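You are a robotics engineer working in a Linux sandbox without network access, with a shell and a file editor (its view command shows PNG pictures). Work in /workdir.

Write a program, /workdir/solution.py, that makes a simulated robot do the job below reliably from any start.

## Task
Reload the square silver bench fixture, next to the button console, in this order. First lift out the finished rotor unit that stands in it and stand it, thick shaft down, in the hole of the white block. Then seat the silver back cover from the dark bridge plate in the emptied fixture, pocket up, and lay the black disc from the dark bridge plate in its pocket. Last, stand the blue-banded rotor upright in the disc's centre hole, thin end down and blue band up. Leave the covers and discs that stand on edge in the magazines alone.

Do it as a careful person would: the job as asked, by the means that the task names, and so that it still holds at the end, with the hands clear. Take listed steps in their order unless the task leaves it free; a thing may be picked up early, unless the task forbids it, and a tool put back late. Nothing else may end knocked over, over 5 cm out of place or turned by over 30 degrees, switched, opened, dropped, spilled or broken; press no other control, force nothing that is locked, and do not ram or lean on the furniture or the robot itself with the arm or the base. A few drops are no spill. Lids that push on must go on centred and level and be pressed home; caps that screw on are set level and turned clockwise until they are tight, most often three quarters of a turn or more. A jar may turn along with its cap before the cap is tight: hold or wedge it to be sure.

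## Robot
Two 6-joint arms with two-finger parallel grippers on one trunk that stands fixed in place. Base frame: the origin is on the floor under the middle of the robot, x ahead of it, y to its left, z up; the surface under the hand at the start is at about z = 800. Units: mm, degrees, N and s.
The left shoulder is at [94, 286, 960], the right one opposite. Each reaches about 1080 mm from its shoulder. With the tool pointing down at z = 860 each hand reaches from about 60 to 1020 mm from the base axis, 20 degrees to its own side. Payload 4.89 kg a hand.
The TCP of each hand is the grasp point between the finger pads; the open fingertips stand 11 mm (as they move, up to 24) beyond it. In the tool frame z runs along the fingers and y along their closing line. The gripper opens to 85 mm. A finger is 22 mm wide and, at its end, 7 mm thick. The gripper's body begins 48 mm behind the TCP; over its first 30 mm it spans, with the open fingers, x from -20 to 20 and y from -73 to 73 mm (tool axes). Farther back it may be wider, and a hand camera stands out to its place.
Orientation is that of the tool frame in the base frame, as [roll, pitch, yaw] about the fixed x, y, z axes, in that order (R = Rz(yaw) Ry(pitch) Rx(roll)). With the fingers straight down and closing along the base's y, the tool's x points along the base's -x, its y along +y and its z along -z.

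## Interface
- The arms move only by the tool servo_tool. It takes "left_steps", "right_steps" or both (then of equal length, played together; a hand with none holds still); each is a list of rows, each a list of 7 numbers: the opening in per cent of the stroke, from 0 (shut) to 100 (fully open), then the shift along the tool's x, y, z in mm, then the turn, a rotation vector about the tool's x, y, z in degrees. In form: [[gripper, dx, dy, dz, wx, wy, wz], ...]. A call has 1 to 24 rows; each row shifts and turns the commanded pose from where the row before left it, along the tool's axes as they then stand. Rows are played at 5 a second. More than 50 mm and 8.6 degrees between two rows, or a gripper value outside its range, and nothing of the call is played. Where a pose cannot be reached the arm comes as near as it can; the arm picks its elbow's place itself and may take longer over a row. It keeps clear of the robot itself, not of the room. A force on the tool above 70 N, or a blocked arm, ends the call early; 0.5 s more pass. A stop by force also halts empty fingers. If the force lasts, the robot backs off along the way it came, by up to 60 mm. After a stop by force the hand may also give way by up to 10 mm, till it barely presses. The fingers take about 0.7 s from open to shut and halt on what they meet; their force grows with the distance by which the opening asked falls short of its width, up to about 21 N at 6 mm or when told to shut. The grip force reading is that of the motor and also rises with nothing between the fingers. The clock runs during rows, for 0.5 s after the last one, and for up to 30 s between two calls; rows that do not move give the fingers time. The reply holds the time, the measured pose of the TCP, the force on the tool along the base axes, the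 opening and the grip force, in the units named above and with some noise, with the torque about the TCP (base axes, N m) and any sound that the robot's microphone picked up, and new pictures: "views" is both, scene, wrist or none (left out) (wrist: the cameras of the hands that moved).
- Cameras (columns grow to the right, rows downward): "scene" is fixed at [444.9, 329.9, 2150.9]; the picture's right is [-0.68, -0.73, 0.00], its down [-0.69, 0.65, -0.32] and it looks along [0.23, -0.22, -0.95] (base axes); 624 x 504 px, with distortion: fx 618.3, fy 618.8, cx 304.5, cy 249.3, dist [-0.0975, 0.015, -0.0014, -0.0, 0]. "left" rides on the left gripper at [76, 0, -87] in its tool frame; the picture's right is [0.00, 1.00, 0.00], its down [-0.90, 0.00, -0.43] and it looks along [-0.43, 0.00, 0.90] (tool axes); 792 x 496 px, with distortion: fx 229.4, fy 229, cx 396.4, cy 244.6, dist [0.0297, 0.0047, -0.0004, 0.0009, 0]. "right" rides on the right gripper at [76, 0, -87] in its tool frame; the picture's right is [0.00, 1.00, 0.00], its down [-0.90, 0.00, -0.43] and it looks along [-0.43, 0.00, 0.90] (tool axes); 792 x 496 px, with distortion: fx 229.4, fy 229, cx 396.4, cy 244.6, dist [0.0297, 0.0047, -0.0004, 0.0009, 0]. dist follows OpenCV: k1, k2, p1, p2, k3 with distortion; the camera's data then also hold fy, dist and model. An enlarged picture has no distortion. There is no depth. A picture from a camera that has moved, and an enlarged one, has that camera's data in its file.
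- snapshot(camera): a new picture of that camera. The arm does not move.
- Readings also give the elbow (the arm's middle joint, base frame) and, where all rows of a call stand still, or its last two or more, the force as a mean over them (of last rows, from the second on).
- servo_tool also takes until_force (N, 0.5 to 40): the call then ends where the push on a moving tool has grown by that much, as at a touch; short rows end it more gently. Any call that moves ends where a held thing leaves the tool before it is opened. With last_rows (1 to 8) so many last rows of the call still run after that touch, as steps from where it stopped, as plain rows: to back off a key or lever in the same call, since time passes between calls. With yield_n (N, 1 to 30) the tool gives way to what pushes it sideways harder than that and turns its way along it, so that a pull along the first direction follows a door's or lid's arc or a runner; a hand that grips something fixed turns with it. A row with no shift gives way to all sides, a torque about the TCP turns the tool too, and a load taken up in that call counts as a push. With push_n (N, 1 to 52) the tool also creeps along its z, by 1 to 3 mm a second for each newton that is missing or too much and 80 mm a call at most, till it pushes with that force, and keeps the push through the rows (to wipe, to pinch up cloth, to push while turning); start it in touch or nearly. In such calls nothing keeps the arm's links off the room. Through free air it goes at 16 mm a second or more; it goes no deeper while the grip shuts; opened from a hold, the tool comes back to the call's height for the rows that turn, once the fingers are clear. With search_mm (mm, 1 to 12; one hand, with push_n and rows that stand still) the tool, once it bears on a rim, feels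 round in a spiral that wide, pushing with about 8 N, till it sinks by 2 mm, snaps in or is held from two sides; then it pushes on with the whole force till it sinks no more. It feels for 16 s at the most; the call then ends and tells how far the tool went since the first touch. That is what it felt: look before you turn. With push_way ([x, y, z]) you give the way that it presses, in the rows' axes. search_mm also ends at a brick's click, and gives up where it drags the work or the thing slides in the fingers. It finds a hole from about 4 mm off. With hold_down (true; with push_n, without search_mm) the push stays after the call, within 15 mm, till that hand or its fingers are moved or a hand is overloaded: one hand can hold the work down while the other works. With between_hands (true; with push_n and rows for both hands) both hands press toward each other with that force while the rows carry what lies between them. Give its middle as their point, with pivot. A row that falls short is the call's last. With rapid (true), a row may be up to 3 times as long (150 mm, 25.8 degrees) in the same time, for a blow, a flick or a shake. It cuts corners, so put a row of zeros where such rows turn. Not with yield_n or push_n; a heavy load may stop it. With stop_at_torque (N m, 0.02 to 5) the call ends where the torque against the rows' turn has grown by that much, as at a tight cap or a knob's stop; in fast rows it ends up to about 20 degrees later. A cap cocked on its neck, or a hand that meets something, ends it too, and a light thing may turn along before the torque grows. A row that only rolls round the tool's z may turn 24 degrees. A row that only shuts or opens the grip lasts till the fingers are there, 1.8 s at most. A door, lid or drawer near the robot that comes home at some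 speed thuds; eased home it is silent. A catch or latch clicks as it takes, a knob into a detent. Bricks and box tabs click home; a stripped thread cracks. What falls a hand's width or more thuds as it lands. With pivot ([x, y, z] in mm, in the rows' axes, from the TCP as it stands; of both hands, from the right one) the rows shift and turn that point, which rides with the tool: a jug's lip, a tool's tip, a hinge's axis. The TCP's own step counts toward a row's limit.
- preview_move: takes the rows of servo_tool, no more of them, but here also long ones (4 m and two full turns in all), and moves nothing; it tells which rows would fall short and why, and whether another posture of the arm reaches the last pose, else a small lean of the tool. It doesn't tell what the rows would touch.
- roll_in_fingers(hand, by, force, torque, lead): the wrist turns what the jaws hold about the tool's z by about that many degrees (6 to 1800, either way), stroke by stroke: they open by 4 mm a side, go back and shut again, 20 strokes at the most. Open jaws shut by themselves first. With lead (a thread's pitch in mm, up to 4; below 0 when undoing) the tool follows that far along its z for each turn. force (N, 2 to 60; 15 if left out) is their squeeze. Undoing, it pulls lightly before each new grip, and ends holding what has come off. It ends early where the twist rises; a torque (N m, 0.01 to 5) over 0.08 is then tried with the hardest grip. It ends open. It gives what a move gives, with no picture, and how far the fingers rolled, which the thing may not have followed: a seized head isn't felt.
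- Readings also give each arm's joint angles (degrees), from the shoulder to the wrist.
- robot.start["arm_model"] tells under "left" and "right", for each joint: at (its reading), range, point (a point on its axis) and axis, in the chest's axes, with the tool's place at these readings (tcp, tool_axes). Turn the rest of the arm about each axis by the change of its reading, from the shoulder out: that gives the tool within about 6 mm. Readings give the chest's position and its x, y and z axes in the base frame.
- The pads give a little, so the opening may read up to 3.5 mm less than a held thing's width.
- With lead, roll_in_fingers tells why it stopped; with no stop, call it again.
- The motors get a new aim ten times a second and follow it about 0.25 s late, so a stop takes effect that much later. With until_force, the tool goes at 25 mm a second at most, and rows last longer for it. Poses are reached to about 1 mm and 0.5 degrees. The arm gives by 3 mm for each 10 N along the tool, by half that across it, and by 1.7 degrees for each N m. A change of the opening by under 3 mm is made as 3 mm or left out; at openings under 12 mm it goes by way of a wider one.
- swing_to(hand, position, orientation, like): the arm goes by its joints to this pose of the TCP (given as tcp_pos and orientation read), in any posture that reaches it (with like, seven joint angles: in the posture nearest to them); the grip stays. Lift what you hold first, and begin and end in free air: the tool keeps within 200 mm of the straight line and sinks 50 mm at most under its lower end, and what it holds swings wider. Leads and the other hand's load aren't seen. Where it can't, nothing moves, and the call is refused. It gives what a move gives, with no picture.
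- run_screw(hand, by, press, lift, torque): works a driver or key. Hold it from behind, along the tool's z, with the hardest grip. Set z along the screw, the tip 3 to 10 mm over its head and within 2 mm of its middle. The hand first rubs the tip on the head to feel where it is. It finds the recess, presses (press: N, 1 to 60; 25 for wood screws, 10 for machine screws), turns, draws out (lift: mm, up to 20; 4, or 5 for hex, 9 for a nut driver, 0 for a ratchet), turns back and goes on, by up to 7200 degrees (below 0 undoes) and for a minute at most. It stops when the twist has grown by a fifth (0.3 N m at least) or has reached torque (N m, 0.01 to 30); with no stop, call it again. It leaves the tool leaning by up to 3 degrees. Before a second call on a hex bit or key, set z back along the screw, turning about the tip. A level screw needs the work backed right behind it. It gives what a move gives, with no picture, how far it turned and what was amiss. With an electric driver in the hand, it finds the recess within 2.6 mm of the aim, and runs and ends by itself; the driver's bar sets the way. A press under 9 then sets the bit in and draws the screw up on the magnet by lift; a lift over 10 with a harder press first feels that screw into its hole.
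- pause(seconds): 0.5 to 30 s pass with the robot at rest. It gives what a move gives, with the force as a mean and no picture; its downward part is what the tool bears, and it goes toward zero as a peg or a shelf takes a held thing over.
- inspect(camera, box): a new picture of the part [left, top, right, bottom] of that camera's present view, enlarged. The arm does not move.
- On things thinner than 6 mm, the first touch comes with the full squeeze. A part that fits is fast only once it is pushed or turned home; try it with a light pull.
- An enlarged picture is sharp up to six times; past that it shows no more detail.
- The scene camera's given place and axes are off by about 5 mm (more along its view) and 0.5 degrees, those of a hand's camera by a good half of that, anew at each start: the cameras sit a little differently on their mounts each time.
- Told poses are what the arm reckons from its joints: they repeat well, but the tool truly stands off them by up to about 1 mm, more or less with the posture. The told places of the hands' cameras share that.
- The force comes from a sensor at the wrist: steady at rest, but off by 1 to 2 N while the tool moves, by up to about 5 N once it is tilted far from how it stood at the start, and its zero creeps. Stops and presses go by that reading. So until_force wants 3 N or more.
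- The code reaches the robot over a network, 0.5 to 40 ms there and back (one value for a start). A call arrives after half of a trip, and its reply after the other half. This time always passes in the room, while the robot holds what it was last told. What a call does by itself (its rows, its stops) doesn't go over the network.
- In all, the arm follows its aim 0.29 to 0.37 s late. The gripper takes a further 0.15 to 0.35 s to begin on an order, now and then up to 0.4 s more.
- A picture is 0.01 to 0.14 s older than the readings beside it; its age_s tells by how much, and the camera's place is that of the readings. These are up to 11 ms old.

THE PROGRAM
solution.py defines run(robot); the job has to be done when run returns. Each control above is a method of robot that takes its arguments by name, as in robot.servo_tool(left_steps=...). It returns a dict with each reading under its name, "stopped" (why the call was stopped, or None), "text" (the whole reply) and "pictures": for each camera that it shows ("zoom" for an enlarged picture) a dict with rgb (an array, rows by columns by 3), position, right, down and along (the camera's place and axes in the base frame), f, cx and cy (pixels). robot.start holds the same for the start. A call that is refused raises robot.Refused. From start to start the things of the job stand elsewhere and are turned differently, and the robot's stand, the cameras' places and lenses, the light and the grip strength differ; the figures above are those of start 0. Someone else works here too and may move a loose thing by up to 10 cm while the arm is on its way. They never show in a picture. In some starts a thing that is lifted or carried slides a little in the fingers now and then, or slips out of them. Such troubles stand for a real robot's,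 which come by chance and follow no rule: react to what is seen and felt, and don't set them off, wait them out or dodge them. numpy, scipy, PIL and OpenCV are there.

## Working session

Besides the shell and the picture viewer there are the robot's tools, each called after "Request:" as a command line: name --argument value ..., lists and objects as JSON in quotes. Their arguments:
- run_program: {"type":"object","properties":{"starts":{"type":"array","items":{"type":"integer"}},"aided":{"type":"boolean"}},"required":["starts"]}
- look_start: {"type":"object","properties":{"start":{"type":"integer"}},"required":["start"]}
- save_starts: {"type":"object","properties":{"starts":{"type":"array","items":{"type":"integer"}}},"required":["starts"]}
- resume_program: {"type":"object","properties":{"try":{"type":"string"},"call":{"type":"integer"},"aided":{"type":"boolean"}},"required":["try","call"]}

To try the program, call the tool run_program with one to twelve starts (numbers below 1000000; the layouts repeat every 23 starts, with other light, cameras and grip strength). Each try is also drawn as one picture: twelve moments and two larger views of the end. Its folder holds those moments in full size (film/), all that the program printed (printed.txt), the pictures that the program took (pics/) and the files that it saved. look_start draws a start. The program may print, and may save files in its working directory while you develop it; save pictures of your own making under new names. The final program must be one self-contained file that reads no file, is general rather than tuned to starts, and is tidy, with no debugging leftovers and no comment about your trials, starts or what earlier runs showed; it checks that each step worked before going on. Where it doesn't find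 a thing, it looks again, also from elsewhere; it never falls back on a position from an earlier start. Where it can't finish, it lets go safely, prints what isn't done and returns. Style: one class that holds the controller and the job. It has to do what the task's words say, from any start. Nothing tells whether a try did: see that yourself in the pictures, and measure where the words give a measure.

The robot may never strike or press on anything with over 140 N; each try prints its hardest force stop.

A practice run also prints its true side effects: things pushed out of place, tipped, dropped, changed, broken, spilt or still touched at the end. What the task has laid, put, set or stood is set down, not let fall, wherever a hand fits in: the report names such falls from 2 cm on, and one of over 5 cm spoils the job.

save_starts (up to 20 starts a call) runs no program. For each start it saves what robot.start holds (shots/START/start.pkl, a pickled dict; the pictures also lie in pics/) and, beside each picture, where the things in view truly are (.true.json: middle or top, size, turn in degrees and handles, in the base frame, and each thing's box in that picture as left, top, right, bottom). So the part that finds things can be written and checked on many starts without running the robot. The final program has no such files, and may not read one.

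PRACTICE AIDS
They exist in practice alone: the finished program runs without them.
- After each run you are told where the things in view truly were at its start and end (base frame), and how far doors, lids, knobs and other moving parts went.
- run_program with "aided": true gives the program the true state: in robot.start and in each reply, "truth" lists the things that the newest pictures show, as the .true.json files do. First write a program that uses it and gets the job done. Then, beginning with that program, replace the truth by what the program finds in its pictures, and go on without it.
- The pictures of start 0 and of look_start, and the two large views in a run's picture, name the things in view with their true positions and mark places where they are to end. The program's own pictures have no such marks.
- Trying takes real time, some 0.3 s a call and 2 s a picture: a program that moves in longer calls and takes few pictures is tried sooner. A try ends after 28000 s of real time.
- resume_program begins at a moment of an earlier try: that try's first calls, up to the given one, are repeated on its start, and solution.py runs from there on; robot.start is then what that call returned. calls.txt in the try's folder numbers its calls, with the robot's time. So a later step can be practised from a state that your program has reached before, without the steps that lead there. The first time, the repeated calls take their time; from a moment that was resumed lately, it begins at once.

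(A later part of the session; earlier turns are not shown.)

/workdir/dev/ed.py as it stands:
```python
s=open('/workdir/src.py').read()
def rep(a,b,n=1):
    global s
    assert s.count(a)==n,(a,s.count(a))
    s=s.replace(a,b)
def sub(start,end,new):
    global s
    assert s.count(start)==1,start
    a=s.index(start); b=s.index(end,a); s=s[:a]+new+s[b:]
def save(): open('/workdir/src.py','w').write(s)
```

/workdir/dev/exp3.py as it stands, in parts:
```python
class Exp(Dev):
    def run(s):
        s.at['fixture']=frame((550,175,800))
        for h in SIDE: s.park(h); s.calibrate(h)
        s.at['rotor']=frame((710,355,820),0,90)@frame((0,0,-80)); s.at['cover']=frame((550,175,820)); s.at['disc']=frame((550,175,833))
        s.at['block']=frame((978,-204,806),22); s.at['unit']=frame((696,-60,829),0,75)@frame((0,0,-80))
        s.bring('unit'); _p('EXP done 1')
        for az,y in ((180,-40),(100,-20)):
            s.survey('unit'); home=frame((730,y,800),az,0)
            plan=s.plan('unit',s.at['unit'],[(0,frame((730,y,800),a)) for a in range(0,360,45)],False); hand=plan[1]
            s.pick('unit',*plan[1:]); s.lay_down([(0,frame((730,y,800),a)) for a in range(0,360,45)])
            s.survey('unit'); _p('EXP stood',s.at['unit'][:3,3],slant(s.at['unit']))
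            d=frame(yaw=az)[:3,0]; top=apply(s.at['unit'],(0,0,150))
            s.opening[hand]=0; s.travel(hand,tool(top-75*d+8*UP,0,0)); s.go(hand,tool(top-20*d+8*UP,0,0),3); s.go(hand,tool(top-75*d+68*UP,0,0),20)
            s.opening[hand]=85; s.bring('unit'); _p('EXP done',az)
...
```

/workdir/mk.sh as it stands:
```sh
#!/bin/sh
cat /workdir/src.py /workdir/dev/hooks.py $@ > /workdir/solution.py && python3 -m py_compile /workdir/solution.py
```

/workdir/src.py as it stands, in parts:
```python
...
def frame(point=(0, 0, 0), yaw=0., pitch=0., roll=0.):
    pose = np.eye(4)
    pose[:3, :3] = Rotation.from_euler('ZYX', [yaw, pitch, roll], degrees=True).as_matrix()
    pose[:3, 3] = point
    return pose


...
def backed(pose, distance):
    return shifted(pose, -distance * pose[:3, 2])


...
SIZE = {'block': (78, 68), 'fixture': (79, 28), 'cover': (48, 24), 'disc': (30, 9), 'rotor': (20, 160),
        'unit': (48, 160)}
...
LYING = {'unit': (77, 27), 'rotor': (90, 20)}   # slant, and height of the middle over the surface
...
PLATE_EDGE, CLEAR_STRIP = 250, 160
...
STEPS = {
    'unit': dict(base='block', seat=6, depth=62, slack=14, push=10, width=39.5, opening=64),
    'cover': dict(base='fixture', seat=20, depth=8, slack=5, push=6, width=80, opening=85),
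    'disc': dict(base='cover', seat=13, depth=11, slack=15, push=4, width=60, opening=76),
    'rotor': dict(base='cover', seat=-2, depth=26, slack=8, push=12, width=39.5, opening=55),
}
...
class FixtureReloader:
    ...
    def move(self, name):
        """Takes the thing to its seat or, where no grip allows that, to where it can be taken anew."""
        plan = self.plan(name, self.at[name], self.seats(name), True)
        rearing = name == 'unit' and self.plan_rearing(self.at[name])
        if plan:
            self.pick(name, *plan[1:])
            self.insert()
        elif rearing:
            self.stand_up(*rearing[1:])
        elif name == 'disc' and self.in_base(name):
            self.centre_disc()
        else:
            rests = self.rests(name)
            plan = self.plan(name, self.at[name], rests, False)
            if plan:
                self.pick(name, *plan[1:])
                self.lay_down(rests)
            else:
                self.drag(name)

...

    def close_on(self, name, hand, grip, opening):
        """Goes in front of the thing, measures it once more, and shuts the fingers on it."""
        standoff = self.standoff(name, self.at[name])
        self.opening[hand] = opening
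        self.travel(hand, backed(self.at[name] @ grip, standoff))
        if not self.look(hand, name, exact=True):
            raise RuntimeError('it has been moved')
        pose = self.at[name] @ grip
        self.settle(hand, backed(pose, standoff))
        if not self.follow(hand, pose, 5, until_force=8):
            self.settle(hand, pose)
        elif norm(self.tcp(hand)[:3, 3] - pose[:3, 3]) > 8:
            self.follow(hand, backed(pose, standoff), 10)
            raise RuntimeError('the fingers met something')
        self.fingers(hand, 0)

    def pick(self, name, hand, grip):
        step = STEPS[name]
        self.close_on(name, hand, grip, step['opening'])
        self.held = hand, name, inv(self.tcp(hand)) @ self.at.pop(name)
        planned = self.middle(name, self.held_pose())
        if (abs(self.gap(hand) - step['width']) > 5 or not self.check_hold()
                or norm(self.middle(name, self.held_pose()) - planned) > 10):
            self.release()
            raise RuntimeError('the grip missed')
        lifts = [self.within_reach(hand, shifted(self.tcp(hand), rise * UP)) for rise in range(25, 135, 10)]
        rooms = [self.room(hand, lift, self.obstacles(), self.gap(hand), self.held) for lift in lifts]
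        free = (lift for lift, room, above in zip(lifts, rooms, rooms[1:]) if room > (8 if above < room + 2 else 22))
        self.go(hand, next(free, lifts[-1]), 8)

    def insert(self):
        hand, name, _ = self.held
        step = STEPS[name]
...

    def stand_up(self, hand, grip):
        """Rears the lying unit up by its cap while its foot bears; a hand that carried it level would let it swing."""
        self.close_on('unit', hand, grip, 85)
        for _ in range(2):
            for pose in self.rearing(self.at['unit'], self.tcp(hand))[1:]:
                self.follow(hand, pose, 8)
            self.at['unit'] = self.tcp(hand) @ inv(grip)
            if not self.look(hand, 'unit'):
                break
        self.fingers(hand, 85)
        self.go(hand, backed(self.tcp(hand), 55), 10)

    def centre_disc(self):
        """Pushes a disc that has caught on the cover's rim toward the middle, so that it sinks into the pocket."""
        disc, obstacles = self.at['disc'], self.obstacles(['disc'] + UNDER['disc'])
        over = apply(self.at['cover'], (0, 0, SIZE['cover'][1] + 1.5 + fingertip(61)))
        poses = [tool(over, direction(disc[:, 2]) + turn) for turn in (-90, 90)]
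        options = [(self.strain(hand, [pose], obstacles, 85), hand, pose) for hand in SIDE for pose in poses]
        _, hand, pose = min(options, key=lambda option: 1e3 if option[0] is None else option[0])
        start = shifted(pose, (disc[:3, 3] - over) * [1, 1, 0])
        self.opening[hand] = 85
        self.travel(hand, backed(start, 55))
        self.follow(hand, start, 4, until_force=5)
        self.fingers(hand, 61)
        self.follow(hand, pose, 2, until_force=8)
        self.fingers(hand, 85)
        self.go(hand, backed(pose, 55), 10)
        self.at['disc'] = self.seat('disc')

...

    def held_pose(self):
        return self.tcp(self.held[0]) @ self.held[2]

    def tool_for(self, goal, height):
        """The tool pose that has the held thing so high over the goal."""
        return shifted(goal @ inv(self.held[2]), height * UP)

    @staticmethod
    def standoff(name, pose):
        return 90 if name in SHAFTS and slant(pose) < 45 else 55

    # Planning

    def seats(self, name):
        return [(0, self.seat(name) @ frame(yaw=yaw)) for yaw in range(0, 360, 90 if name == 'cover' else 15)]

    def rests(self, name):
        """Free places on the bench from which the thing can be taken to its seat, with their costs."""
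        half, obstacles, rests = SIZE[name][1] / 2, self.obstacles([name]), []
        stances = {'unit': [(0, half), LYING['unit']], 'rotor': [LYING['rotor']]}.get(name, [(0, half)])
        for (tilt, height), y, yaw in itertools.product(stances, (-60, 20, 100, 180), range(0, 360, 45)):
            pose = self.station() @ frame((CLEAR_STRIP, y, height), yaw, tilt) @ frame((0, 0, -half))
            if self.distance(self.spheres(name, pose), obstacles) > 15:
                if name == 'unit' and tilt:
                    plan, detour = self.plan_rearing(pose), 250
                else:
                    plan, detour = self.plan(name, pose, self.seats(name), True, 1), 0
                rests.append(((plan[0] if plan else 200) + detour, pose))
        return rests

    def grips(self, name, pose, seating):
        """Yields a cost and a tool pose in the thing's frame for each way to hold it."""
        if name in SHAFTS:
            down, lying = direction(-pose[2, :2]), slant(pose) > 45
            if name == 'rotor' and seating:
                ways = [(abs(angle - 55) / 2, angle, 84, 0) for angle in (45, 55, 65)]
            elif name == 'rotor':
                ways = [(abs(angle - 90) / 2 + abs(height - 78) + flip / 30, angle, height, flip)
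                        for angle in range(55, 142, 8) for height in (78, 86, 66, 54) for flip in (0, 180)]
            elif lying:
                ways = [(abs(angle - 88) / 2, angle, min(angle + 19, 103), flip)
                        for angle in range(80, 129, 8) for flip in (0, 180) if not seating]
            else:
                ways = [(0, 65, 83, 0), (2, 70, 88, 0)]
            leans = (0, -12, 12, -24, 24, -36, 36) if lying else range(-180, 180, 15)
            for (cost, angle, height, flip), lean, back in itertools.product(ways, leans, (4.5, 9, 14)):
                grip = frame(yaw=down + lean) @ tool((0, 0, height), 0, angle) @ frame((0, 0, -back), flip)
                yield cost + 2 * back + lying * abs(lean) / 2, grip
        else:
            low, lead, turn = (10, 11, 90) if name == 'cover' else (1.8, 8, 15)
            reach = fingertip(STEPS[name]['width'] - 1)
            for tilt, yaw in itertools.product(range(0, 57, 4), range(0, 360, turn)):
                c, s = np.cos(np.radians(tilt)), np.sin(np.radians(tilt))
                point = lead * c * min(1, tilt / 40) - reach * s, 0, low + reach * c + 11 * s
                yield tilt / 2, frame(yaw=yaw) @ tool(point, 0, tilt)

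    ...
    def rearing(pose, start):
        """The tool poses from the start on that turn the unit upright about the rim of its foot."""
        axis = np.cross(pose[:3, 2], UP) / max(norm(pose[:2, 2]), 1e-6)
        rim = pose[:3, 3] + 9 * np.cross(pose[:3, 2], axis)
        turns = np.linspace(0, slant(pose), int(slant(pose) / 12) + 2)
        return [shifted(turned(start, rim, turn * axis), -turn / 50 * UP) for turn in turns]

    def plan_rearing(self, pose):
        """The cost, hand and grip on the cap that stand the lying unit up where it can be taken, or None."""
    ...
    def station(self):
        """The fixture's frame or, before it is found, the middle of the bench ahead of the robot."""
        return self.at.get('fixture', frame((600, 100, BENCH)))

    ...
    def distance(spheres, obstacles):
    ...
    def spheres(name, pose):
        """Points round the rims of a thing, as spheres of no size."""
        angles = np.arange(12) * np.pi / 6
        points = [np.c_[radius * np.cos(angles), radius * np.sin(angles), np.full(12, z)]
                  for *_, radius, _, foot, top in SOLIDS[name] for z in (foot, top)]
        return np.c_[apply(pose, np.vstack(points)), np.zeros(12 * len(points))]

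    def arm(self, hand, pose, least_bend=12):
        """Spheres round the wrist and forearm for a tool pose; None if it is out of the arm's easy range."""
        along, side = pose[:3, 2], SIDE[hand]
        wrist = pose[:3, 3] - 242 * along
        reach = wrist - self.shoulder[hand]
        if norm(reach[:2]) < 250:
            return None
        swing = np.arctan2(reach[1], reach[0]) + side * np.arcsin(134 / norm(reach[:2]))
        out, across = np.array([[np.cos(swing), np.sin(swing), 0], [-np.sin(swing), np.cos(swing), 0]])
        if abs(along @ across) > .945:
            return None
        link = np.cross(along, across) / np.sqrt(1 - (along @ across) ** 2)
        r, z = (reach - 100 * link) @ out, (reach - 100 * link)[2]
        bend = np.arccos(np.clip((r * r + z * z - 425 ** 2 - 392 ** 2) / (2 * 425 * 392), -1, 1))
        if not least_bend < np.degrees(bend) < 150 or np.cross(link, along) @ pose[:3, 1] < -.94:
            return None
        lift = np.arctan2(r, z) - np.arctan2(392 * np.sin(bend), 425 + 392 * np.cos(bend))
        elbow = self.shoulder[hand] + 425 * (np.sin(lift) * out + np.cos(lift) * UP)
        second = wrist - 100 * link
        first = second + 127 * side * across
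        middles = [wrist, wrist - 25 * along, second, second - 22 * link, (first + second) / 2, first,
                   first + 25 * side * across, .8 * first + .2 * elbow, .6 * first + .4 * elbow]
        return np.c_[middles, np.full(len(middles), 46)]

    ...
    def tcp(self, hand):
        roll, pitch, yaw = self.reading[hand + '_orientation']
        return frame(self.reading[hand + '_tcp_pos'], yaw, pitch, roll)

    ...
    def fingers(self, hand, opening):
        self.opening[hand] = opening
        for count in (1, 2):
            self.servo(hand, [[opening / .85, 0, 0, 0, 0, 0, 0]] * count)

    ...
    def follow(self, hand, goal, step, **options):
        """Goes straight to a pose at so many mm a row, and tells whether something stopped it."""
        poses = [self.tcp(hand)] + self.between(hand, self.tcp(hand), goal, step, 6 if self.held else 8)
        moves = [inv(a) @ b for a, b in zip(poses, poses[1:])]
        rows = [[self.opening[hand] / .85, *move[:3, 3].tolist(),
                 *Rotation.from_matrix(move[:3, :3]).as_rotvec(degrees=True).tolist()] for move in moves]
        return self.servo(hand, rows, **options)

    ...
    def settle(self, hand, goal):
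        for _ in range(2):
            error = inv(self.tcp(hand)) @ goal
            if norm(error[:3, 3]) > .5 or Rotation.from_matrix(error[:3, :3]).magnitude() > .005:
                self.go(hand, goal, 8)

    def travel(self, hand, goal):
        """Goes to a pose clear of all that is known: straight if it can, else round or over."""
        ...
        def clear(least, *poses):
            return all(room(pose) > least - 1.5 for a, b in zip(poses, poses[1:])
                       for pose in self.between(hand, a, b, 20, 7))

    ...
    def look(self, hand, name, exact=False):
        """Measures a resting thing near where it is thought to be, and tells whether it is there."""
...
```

View /workdir/runs/019_start2/film.png

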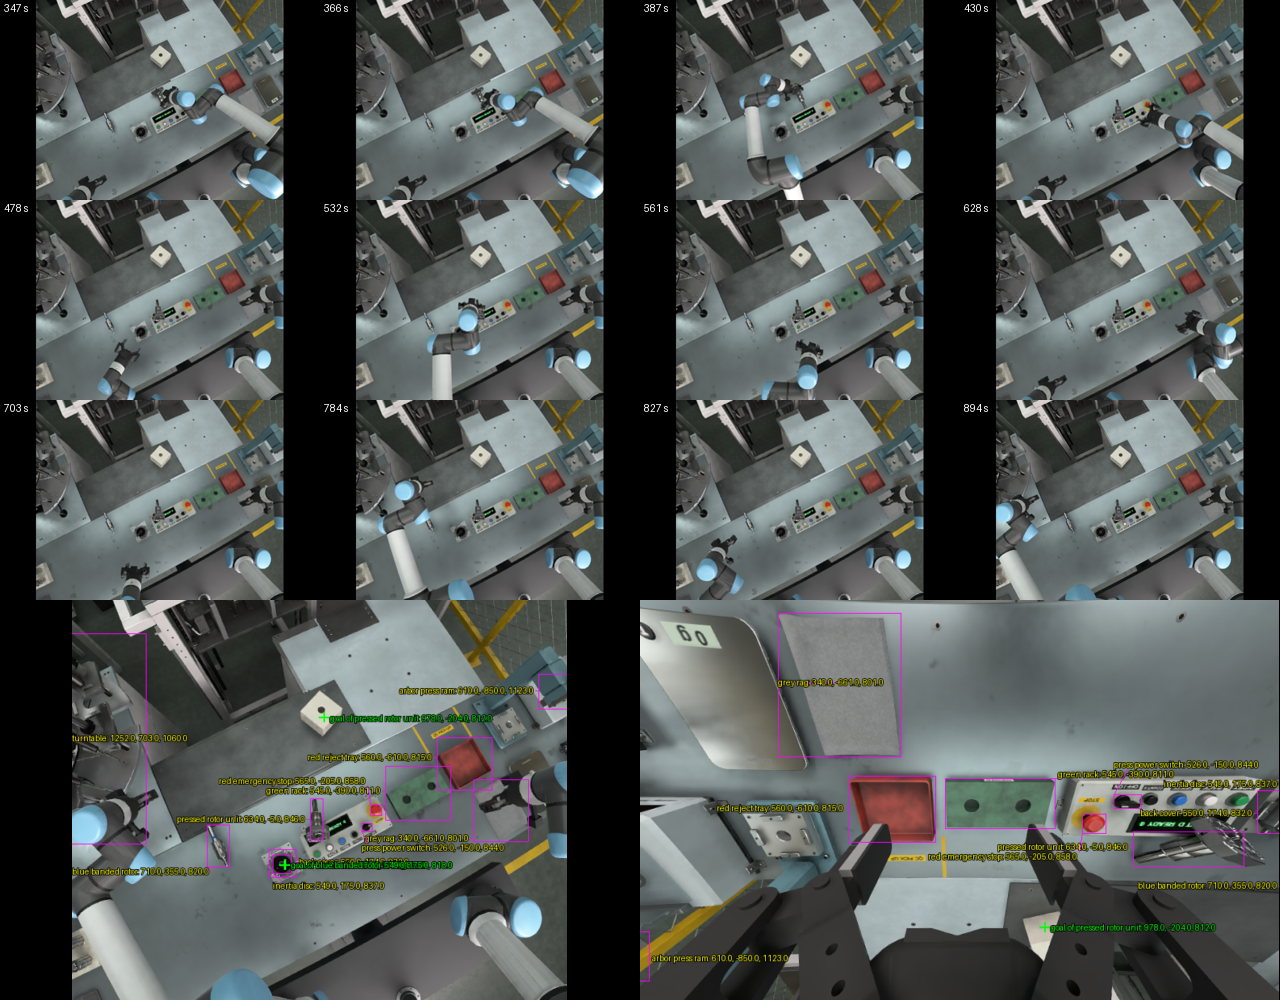

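```bash
cd /workdir; cp src.py dev/src_v6.py; cd dev; python3 - <<'E'
from ed import *
import ed
rep("""        rearing = name == 'unit' and self.plan_rearing(self.at[name])
""","")
rep("""        elif rearing:
            self.stand_up(*rearing[1:])
""","")
sub("    def stand_up(self","    def centre_disc","")
sub("    @staticmethod\n    def rearing(","    @staticmethod\n    def pinches","")
sub("    def rests(self, name):","    def grips(self",'''    def rests(self, name):
        """Free places on the bench from which the thing can be taken onward, with their costs."""
        half, obstacles = SIZE[name][1] / 2, self.obstacles([name])

        def places(tilt, height, goals, seating):
            for y, yaw in itertools.product((-60, 20, 100, 180), range(0, 360, 45)):
                pose = self.station() @ frame((CLEAR_STRIP, y, height), yaw, tilt) @ frame((0, 0, -half))
                if self.distance(self.spheres(name, pose), obstacles) > 15:
                    plan = self.plan(name, pose, goals, seating, 1)
                    yield (plan[0] if plan else 400) + 100 * (not seating), pose

        rests = list(places(*(LYING[name] if name == 'rotor' else (0, half)), self.seats(name), True))
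        return rests + list(places(*LYING[name], rests, False)) if name == 'unit' else rests

''')
# merge close_on back into pick
sub("    def close_on(self","        self.held = hand, name, inv(self.tcp(hand)) @ self.at.pop(name)",'''    def pick(self, name, hand, grip):
        """Goes in front of the thing, measures it once more, takes it and lifts it clear."""
        step, standoff = STEPS[name], self.standoff(name, self.at[name])
        self.opening[hand] = step['opening']
        self.travel(hand, backed(self.at[name] @ grip, standoff))
        if not self.look(hand, name, exact=True):
            raise RuntimeError('it has been moved')
        pose = self.at[name] @ grip
        self.settle(hand, backed(pose, standoff))
        if not self.follow(hand, pose, 5, until_force=8):
            self.settle(hand, pose)
        elif norm(self.tcp(hand)[:3, 3] - pose[:3, 3]) > 8:
            self.follow(hand, backed(pose, standoff), 10)
            raise RuntimeError('the fingers met something')
        self.fingers(hand, 0)
''')
save()
h=open('hooks.py').read()
a=h.index("    def stand_up"); b=h.index("    def centre_disc")
open('hooks.py','w').write(h[:a]+h[b:])
E
export OMP_NUM_THREADS=1; (N=0 python3 mc.py 0 20 unit > /tmp/a.txt &  N=0 python3 mc.py 20 40 unit > /tmp/b.txt; wait); cut -c1-200 /tmp/a.txt /tmp/b.txt
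```

```text
0 19 unit True F [550. 125.] rel [ 441. -485.] az -151 d 8  | unit r 31,-3,-12 > 45,-3 | unit l 45,-11,0 > 90,-88 | unit r 11,65,0 > 5,65 [] 5s
1 10 unit True F [550. 125.] rel [116.  91.] az -99 d 9  | unit l 80,-11,24 > 90,-88 | unit r 11,65,0 > 23,65 [] 3s
2 19 unit True F [550. 125.] rel [ 345. -304.] az -115 d 15  | unit r 66,-11,-24 > 45,-11 | unit l 45,-11,0 > 90,-88 | unit r 12,65,0 > 5,65 [] 5s
3 18 unit True F [550. 125.] rel [ 324. -380.] az -167 d 9  | unit r 13,-11,0 > 0,-11 | unit l 0,-11,0 > 90,-88 | unit r 11,65,0 > 5,65 [] 5s
4 16 unit True F [550. 125.] rel [ 228. -161.] az 133 d 37  | unit l -47,-3,0 > 90,-80 | unit r 15,65,0 > 16,65 [] 3s
5 15 unit True F [550. 125.] rel [143. -71.] az -169 d 4  | unit l 11,-11,0 > 90,-88 | unit l -12,65,0 > -59,65 [] 2s
6 10 unit True F [550. 125.] rel [141. -74.] az -115 d 3  | unit l 65,-11,0 > 90,-88 | unit r 15,65,0 > 23,65 [] 3s
7 21 unit True F [550. 225.] rel [113. -14.] az 90 d 16  | unit l -90,-11,0 > -90,-88 | unit l -45,65,0 > -39,65 [] 3s
8 16 unit True F [550. 125.] rel [-86.  80.] az 172 d 5  | unit l -8,-11,0 > 90,-88 | unit r 4,65,0 > 16,65 [] 3s
9 9 unit True F [600.  75.] rel [ 260. -200.] az -146 d 22  | unit l 38,-4,-23 > 90,-80 | unit r 3,65,0 > 51,65 [] 3s
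10 17 unit True F [600. 125.] rel [ 346. -472.] az -49 d 3  | unit r -48,11,12 > 45,11 | unit l -135,-11,0 > 90,-88 | unit r 19,65,0 > 13,65 [] 5s
11 3 unit True F [550. 125.] rel [ 192. -225.] az 25 d 50  | unit l -155,-11,0 > 90,-88 | unit r 16,65,0 > 45,65 [] 3s
12 14 unit True F [550. 125.] rel [111. 146.] az -92 d 16  | unit l 88,-11,0 > 90,-88 | unit r 16,65,0 > 36,65 [] 3s
13 20 unit True F [550. 125.] rel [95. 80.] az 164 d 1  | unit l -15,-11,-24 > 90,-88 | unit r 9,65,0 > 3,65 [] 3s
14 3 unit True F [550. 125.] rel [ 226. -165.] az 55 d 49  | unit l -125,-11,0 > 90,-88 | unit r 4,65,0 > 45,65 [] 3s
15 21 unit True F [550. 225.] rel [47. 73.] az -9 d 2  | unit l 171,-11,24 > 90,-88 | unit l 4,65,0 > -9,65 [] 3s
16 12 unit False F [600. 125.] rel [103.  78.] az -45 d 21  | unit l 135,-11,0 [("AssertionError(('reach', array([754.4, 293.3, 959.6]), array([ 96. , -77.7,   0. ])))", 1)] 2s
17 17 unit False F [600. 125.] rel [ 451. -308.] az 162 d 24  | DRAG | DRAG | DRAG | DRAG | DRAG | DRAG | DRAG | DRAG | DRAG | DRAG | DRAG | DRAG [('unit: no hand can get at it; trying again', 12), ("
18 20 unit True F [550. 125.] rel [379. -72.] az -95 d 14  | unit l 85,-11,-12 > 90,-88 | unit r 4,65,0 > 3,65 [] 3s
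19 13 unit True F [550.  25.] rel [30. 83.] az -23 d 9  | unit l 153,-4,23 > -90,-80 | unit r 15,65,0 > 5,65 [] 5s
[(('unit', False, False), 1), (('unit', False, True), 1), (('unit', True, False), 18)]
20 20 unit True F [550. 125.] rel [ 273. -103.] az 168 d 49  | unit l -12,-3,0 > 90,-80 | unit r 2,65,0 > 3,65 [] 3s
21 6 unit True F [550.  25.] rel [ 212. -176.] az -86 d 64  | unit l 96,-3,-12 > -90,-80 | unit r 7,65,0 > 5,65 [] 4s
22 17 unit True F [600. 125.] rel [ 396. -319.] az -4 d 1  | unit r 1,34,-14 > 45,35 | unit l -135,-11,0 > 90,-88 | unit r 8,65,0 > 13,65 [] 5s
23 0 unit True F [550. 125.] rel [ 213. -197.] az -54 d 29  | unit l 126,-11,0 > 90,-88 | unit l -7,65,0 > -51,65 [] 3s
24 8 unit True F [550. 125.] rel [ 265. -239.] az -45 d 38  | unit l 134,-11,12 > 90,-88 | unit r 14,65,0 > 20,65 [] 3s
25 11 unit True F [600. 125.] rel [ 307. -319.] az 154 d 7  | unit r -26,-3,0 > -45,-3 | unit l -45,-11,0 > 90,-88 | unit r 16,65,0 > 19,65 [] 5s
26 19 unit True F [550. 125.] rel [ 408. -308.] az 58 d 8  | unit r 57,11,-24 > 45,11 | unit l -135,-11,0 > 90,-88 | unit r 9,65,0 > 5,65 [] 6s
27 0 unit True F [550. 125.] rel [ 210. -286.] az 126 d 12  | unit l -56,-3,12 > -90,-80 | unit l -3,65,0 > -51,65 [] 3s
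28 15 unit True F [550. 125.] rel [154. -72.] az -173 d 9  | unit l 7,-11,0 > 90,-88 | unit l -6,65,0 > -59,65 [] 3s
29 21 unit True F [550. 225.] rel [ 195. -185.] az 142 d 44  | unit l -38,-11,0 > -90,-88 | unit l -47,65,0 > -39,65 [] 3s
30 2 unit True F [550. 175.] rel [ 313. -293.] az -145 d 27  | unit l 36,-11,-24 > 90,-88 | unit r 20,65,0 > 22,65 [] 4s
31 12 unit True F [600. 125.] rel [ 478. -485.] az 109 d 14  | unit r -72,-11,36 > -45,-11 | unit l -45,-11,0 > 90,-88 | unit r 12,65,0 > 20,65 [] 5s
32 20 unit True F [550. 125.] rel [ 224. -197.] az -12 d 22  | unit l 169,-11,-24 > 90,-88 | unit r 4,65,0 > 3,65 [] 3s
33 20 unit True F [550. 125.] rel [ 408. -338.] az 75 d 24  | unit r 75,11,-24 > 90,11 | unit l -90,-11,0 > 90,-88 | unit r 3,65,0 > 3,65 [] 6s
34 1 unit True F [550.  25.] rel [71. 34.] az 122 d 3  | unit l -54,-4,-23 > -90,-80 | unit r 7,65,0 > 12,65 [] 5s
35 2 unit True F [550. 175.] rel [ 354. -315.] az 59 d 6  | unit l -123,-11,36 > 90,-88 | unit r 15,65,0 > 22,65 [] 5s
36 8 unit True F [550. 125.] rel [ 415. -273.] az -167 d 27  | DRAG | unit l 17,-4,-23 > 90,-80 | unit r 5,65,0 > 5,65 [] 5s
37 3 unit True F [550. 125.] rel [ 204. -154.] az 119 d 64  | unit l -61,-11,0 > 90,-88 | unit r 6,65,0 > 45,65 [] 3s
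38 5 unit True F [650. 225.] rel [ 348. -289.] az 128 d 4  | unit r 132,18,-37 > 45,19 | unit l -135,-11,0 > 90,-88 | unit r 23,65,0 > 13,65 [] 11s
39 22 unit True F [550. 225.] rel [ 151. -146.] az -122 d 8  | unit l 58,-11,0 > 90,-88 | unit l 1,65,0 > -56,65 [] 3s
[(('unit', True, False), 19), (('unit', True, True), 1)]
```

```bash
cd /workdir/dev; python3 - <<'E'
from ed import *
rep("if abs(along @ across) > .945:","if abs(along @ across) > np.cos(np.radians(15 + least_bend / 2)) or along[2] > -.06:")
rep("ways = [(abs(angle - 88) / 2, angle, min(angle + 19, 103), flip)","ways = [((angle - 80) / 2, angle, min(angle + 19, 103), flip)")
rep("for y, yaw in itertools.product((-60, 20, 100, 180), range(0, 360, 45)):","for y, yaw in itertools.product((-60, 20, 100, 180), range(0, 360, 45 if tilt else 15)):")
save()
E
export OMP_NUM_THREADS=1; (N=0 python3 mc.py 0 20 unit > /tmp/a.txt &  N=0 python3 mc.py 20 40 unit > /tmp/b.txt; wait); cut -c1-200 /tmp/a.txt /tmp/b.txt | sed 's/F \[.*az/az/'
```

```text
0 19 unit True az -151 d 8  | unit r 31,-3,-12 > -60,-80 | unit r 121,65,0 > 50,65 [] 5s
1 10 unit True az -99 d 9  | unit r 81,-3,0 > -60,-80 | unit r 101,65,0 > 53,65 [] 5s
2 19 unit True az -115 d 15  | unit r 69,-4,-23 > -60,-80 | unit r 101,65,0 > 50,65 [] 5s
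3 18 unit True az -167 d 9  | unit r 13,-3,0 > -60,-80 | unit r 121,65,0 > 50,65 [] 5s
4 16 unit True az 133 d 37  | unit l -47,-3,0 > 75,-80 | unit r 15,65,0 > 16,65 [] 5s
5 15 unit True az -169 d 4  | unit l 11,-3,0 > 75,-80 | unit l -17,65,0 > -59,65 [] 4s
6 10 unit True az -115 d 3  | unit r 65,-3,0 > -60,-80 | unit r 122,65,0 > 53,65 [] 5s
7 21 unit True az 90 d 16  | unit l -86,-4,-23 > -90,-80 | unit l -48,65,0 > -39,65 [] 5s
8 16 unit True az 172 d 5  | unit l -8,-3,0 > 75,-80 | unit r 9,65,0 > 16,65 [] 5s
9 9 unit True az -146 d 22  | unit l 38,-4,-23 > 75,-80 | unit r 15,65,0 > 51,65 [] 5s
10 17 unit True az -49 d 3  | unit r -45,4,23 > 45,3 | unit l -135,-3,0 > 75,-80 | unit r 5,65,0 > 13,65 [] 11s
11 3 unit True az 25 d 50  | unit l -155,-3,0 > -90,-80 | unit r -10,65,0 > -45,65 [] 4s
12 14 unit True az -92 d 16  | unit r 90,-3,-12 > -60,-80 | unit r 101,65,0 > 51,65 [] 5s
13 20 unit True az 164 d 1  | unit l -12,-4,-23 > 75,-80 | unit r 13,65,0 > 18,65 [] 5s
14 3 unit True az 55 d 49  | unit l -125,-3,0 > -90,-80 | unit r -9,65,0 > -45,65 [] 4s
15 21 unit True az -9 d 2  | unit l 167,-4,23 > 90,-80 | unit l -1,65,0 > -9,65 [] 5s
16 12 unit True az -45 d 21  | unit l 135,-3,0 > 75,-80 | unit r 11,65,0 > 20,65 [] 6s
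17 17 unit False az 162 d 24  | DRAG | DRAG | DRAG | DRAG | DRAG | DRAG | DRAG | DRAG | DRAG | DRAG | DRAG | DRAG [('unit: no hand can get at it; trying again', 12), ("
18 20 unit True az -95 d 14  | unit l 87,-3,-12 > 75,-80 | unit r 15,65,0 > 18,65 [] 6s
19 13 unit True az -23 d 9  | unit r 153,-4,23 > -60,-80 | unit r 119,65,0 > 50,65 [] 6s
[(('unit', False, True), 1), (('unit', True, False), 19)]
20 20 unit True az 168 d 49  | unit r -12,-3,0 > -60,-80 | unit r 124,65,0 > 48,65 [] 5s
21 6 unit True az -86 d 64  | unit r 94,-3,0 > -60,-80 | unit r 119,65,0 > 50,65 [] 6s
22 17 unit True az -4 d 1  | unit r 1,34,-14 > 45,35 | unit l -135,-3,0 > 75,-80 | unit r 7,65,0 > 13,65 [] 11s
23 0 unit True az -54 d 29  | unit l 126,-3,0 > 90,-80 | unit l -15,65,0 > -51,65 [] 4s
24 8 unit True az -45 d 38  | unit r 135,-3,0 > -60,-80 | unit r 98,65,0 > 50,65 [] 5s
25 11 unit True az 154 d 7  | unit r -26,-3,0 > -45,-3 | unit l -45,-3,0 > 75,-80 | unit r 15,65,0 > 19,65 [] 10s
26 19 unit True az 58 d 8  | unit r -126,-4,23 > -60,-80 | unit r 100,65,0 > 50,65 [] 5s
27 0 unit True az 126 d 12  | unit r -54,-3,0 > -60,-80 | unit l -66,65,0 > -51,65 [] 4s
28 15 unit True az -173 d 9  | unit l 7,-3,0 > 75,-80 | unit l -16,65,0 > -59,65 [] 4s
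29 21 unit True az 142 d 44  | unit l -38,-3,0 > -75,-80 | unit l 5,65,0 > -9,65 [] 5s
30 2 unit True az -145 d 27  | unit l 39,-4,-23 > 75,-80 | unit r 15,65,0 > 22,65 [] 6s
31 12 unit True az 109 d 14  | unit r -77,-5,35 > -45,-3 | unit l -45,-3,0 > 75,-80 | unit r 10,65,0 > 20,65 [] 12s
32 20 unit True az -12 d 22  | unit r 168,-3,0 > -60,-80 | unit r 123,65,0 > 48,65 [] 5s
33 20 unit True az 75 d 24  | unit r -107,-3,12 > -60,-80 | unit r 98,65,0 > 48,65 [] 5s
34 1 unit True az 122 d 3  | unit l -54,-4,-23 > -90,-80 | unit r 7,65,0 > 12,65 [] 6s
35 2 unit True az 59 d 6  | unit l -127,-5,35 > -75,-80 | unit r 6,65,0 > 22,65 [] 7s
36 8 unit True az -167 d 27  | DRAG | unit r 13,-3,0 > -60,-80 | unit r 123,65,0 > 50,65 [] 9s
37 3 unit True az 119 d 64  | unit l -61,-3,0 > -90,-80 | unit r -8,65,0 > -45,65 [] 4s
38 5 unit True az 128 d 4  | unit r 132,18,-37 > 45,19 | unit l -135,-3,0 > 75,-80 | unit r 96,65,0 > 28,65 [] 22s
39 22 unit True az -122 d 8  | unit l 56,-3,12 > 90,-80 | unit l -2,65,0 > -56,65 [] 5s
[(('unit', True, False), 19), (('unit', True, True), 1)]
```

```bash
cd /workdir; sed -i 's/for az,y in ((180,-40),(100,-20)):/for az,y in ((80,0),(-60,60)):/' dev/exp3.py; ./mk.sh dev/exp3.py
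```

```text
(no output)
```

Request:
resume_program --try "017_start2" --call 276 --aided true

```text
start 2: the program crashed; ended at 540 s after 130 calls; force stops 0; side effects: none; picture: runs/020_start2/film.png
truly, at the start (base frame, mm): pressed rotor unit middle [550.0, 175.0, 884.0], turned -90.0 degrees; unit stand well top [978.0, -204.0, 812.0], turned -158.0 degrees; back cover middle [944.0, 176.0, 818.0], turned -112.0 degrees; bench fixture nest top [550.0, 175.0, 820.0], turned -90.0 degrees; inertia disc middle [858.0, 345.0, 810.0], turned -119.0 degrees; back cover pocket top [944.0, 176.0, 819.0], turned -124.0 degrees; blue banded rotor middle [950.0, -20.0, 826.0], turned -90.0 degrees; inertia disc bore top [858.0, 345.0, 791.0], turned -131.0 degrees; back cover of the pressed unit middle [550.0, 175.0, 947.0], turned to 0.0 degrees (shut 0.0, open 360.0); red emergency stop middle [565.0, -205.0, 858.0], slid to 0.0 (shut 0.0, open 8.0); press power switch middle [526.0, -150.0, 844.0], turned to 90.0 degrees (shut 0.0, open 90.0); counter reset button middle [522.0, -100.0, 839.0], slid to -0.0 (shut 0.0, open 4.0); press button middle [522.0, -50.0, 839.0], slid to -0.0 (shut 0.0, open 4.0); back button middle [522.0, 0.0, 839.0], slid to -0.0 (shut 0.0, open 4.0); index button middle [522.0, 50.0, 839.0], slid to -0.0 (shut 0.0, open 4.0); green rack middle [545.0, -390.0, 811.0], turned -90.0 degrees
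truly, at the end (base frame, mm): pressed rotor unit middle [978.0, -204.0, 892.0], turned 109.0 degrees; back cover middle [550.0, 174.0, 832.0], turned -90.0 degrees; bench fixture nest top [550.0, 175.0, 820.0], turned -90.0 degrees; inertia disc middle [549.0, 175.0, 837.0], turned -119.0 degrees; back cover pocket top [550.0, 174.0, 833.0], turned -102.0 degrees; blue banded rotor middle [710.0, 355.0, 820.0], turned -90.0 degrees; inertia disc bore top [549.0, 175.0, 818.0], turned -131.0 degrees; back cover of the pressed unit middle [978.0, -204.0, 955.0], turned to -2.5 degrees (shut 0.0, open 360.0); white unit stand middle [978.0, -204.0, 840.0], turned -158.0 degrees; red emergency stop middle [565.0, -205.0, 858.0], slid to 0.0 (shut 0.0, open 8.0); press power switch middle [526.0, -150.0, 844.0], turned to 90.0 degrees (shut 0.0, open 90.0); green rack middle [545.0, -390.0, 811.0], turned -90.0 degrees; counter reset button middle [522.0, -100.0, 839.0], slid to -0.0 (shut 0.0, open 4.0); press button middle [522.0, -50.0, 839.0], slid to -0.0 (shut 0.0, open 4.0)
truly, parts that move: back cover of the pressed unit turns from 0 (shut) to 360 (open) degrees: 0 at the start, -2.6 to 0.2 on the way, -2.5 at the end; red emergency stop slides from 0 (shut) to 8 (open) mm: 0 at the start, 0 to 0 on the way, 0 at the end; press power switch turns from 0 (shut) to 90 (open) degrees: 90 at the start, 90 to 90 on the way, 90 at the end; counter reset button slides from 0 (shut) to 4 (open) mm: -0 at the start, -0 to -0 on the way, -0 at the end; press button slides from 0 (shut) to 4 (open) mm: -0 at the start, -0 to -0 on the way, -0 at the end; back button slides from 0 (shut) to 4 (open) mm: -0 at the start, -0 to -0 on the way, -0 at the end; index button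 slides from 0 (shut) to 4 (open) mm: -0 at the start, -0 to -0 on the way, -0 at the end; arbor press ram slides from 0 (shut) to 39 (open) mm: 0 at the start, 0 to 0 on the way, 0 at the end
Traceback (most recent call last):
  File "solution.py", line 1301, in run
    try: Exp(_Spy(robot)).run()
         ~~~~~~~~~~~~~~~~~~~~^^
  File "solution.py", line 1295, in run
    s.pick('unit',*plan[1:]); s.lay_down([(0,frame((730,y,800),a)) for a in range(0,360,45)])
    ~~~~~~^^^^^^^^^^^^^^^^^^
  File "solution.py", line 1265, in pick
    _p('PICK',name,hand,tool_angles(s.at[name]@grip),'grip at',grip[:3,3]); return super().pick(name,hand,grip)
                                                                                   ~~~~~~~~~~~~^^^^^^^^^^^^^^^^
  File "solution.py", line 357, in pick
    raise RuntimeError('the grip missed')
RuntimeError: the grip missed
```

```bash
cd /workdir; grep -v "search" runs/020_start2/log.txt | cut -c1-170 | head -70
```

```text
  [001] t350  pads 0.92 at [ 427.6  467.6 1092.3]  (0.2s)
  [002] t357  pads 0.93 at [ 425.1 -472.  1092.2]  (0.3s)
  [003] t363 r:wide block 0.81 at [ 978.2 -204.1  805.7] err [ 0.2 -0.1 -0.3] tilt 0.1/None (0.4s)
  [004] t366 r:wide unit 0.59 at [619.  -59.8 806.2] err [ 0.6 -0.1 -1.6] tilt 73.2/74 (1.4s)
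MOVE unit t366
PICK unit left [179.8  -6.8   0. ] grip at [-3.2 -3.1 99.8]
  [005] t383 l:exact unit 0.53 at [617.7 -59.2 805.5] err [-0.6  0.2 -2.6] tilt 73.4/74 (0.3s)
  [006] t392 l:held spindle 0.47 at [612.3 -59.1 805.2] err [-5.6  0.4 -4.1] tilt 74.3/74 (0.4s)
     slid [-5.1 -0.2  0.9] 0.9 deg
  [007] t413 l:held spindle 0.53 at [711.  276.  884.9] err [1.  3.3 8.7] tilt 3.2/0 (0.5s)
     slid [13.3 -0.  -8.2] 3.2 deg
  stop t420 touch [710.5, 273.6, 900.1] [3.6, -2.8, -6.9] 39.2
RELEASE unit off seat [-267.1  479.2   -2.1] slant 0.2 tool [ 74.1 -77.7  -0.9] F [3.6, -2.8, -6.9]
  [008] t441 r:wide block 0.79 at [ 978.  -204.3  805.9] err [-0.  -0.3 -0.1] tilt 0.2/None (0.3s)
  [009] t450 l:wide unit 0.61 at [711.4 275.6 797.8] err [-0.2 -0.4 -2.2] tilt 0.3/0 (0.8s)
  [010] t450 l:wide rotor 0.50 at [628.4 354.2 818.9] err [-1.6 -0.4 -1.4] tilt 90.2/90 (0.5s)
MOVE unit t450
PICK unit right [-7.8 64.9 -0. ] grip at [ 3.3 -2.4 84.9]
  [011] t465 r:exact unit 0.54 at [712.4 275.5 799.7] err [ 0.5 -0.5 -0.3] tilt 0.1/0 (0.3s)
  [012] t477 r:held spindle 0.43 at [711.9 275.4 799.2] err [-0.3 -0.6 -0.8] tilt 0.2/0 (0.5s)
  [013] t486 r:held spindle 0.45 at [ 979.3 -204.5  908.7] err [-0.3 -0.9 -0.3] tilt 1.2/0 (0.5s)
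  [014] t486 r:wide block 0.66 at [ 978.4 -204.6  805.5] err [ 0.4 -0.6 -0.5] tilt 0.2/None (0.4s)
  [015] t492 r:held spindle 0.40 at [ 978.2 -204.8  880.3] err [-0.2 -0.6 -0.7] tilt 0.3/0 (0.4s)
  [016] t492 r:exact block 0.76 at [ 978.5 -204.5  805.5] err [ 0.5 -0.5 -0.5] tilt 0.1/None (0.2s)
  stop t503 touch [974.9, -203.2, 896.8] [-0.3, -1.0, -5.2] 39.7
  [017] t503 r:held spindle 0.28 at [ 968.9 -200.8  810.7] err [-2.9  0.7 -1.6] tilt 4.8/0 (0.4s)
RELEASE unit off seat [ 0.1 -0.2 -0.3] slant 0.5 tool [-22.6  65.4   0. ] F [-0.3, -1.0, -5.2]
  seated? unit True [-0.1 -0.1  0.1] 0.0
  [018] t514 r:wide unit 0.51 at [ 979.5 -205.   810.2] err [ 3.5  0.1 -1.8] tilt 1.6/0 (0.6s)
  [019] t514 r:wide block 0.69 at [ 978.8 -204.4  806. ] err [ 0.8 -0.4  0. ] tilt 0.2/None (0.3s)
  [020] t514 r:wide block 0.70 at [ 978.9 -204.4  806. ] err [ 0.8 -0.4  0. ] tilt 0.2/None (0.3s)
  seated? unit True [ 2.8  0.9 -1.2] 0.1
EXP done 1
  [021] t518 r:wide unit 0.48 at [ 978.8 -205.1  810.6] err [ 2.1 -0.2 -1.4] tilt 1.1/0 (0.6s)
  [022] t518 r:wide block 0.71 at [ 978.8 -204.4  805.9] err [ 0.8 -0.4 -0.1] tilt 0.2/None (0.3s)
PICK unit right [30.7 65.  -0.2] grip at [-4.   1.  84.9]
  [023] t523 r:exact unit 0.39 at [ 979.5 -203.6  811.6] err [ 1.3  0.4 -0.4] tilt 0.1/0 (0.3s)
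  [024] t534 r:held spindle 0.21 at [ 977.9 -204.7  809. ] err [-0.7 -1.2 -3. ] tilt 0.6/0 (0.4s)
RELEASE unit off seat [ 0.7  0.7 -0.3] slant 0.1 tool [32.  65.1  0.2] F [-0.1, 0.3, 2.2]
Traceback (most recent call last):
  File "solution.py", line 1301, in run
    try: Exp(_Spy(robot)).run()
         ~~~~~~~~~~~~~~~~~~~~^^
  File "solution.py", line 1295, in run
    s.pick('unit',*plan[1:]); s.lay_down([(0,frame((730,y,800),a)) for a in range(0,360,45)])
    ~~~~~~^^^^^^^^^^^^^^^^^^
  File "solution.py", line 1265, in pick
    _p('PICK',name,hand,tool_angles(s.at[name]@grip),'grip at',grip[:3,3]); return super().pick(name,hand,grip)
                                                                                   ~~~~~~~~~~~~^^^^^^^^^^^^^^^^
  File "solution.py", line 357, in pick
    raise RuntimeError('the grip missed')
RuntimeError: the grip missed
```

```bash
cd /workdir; ./mk.sh
```

```text
(no output)
```

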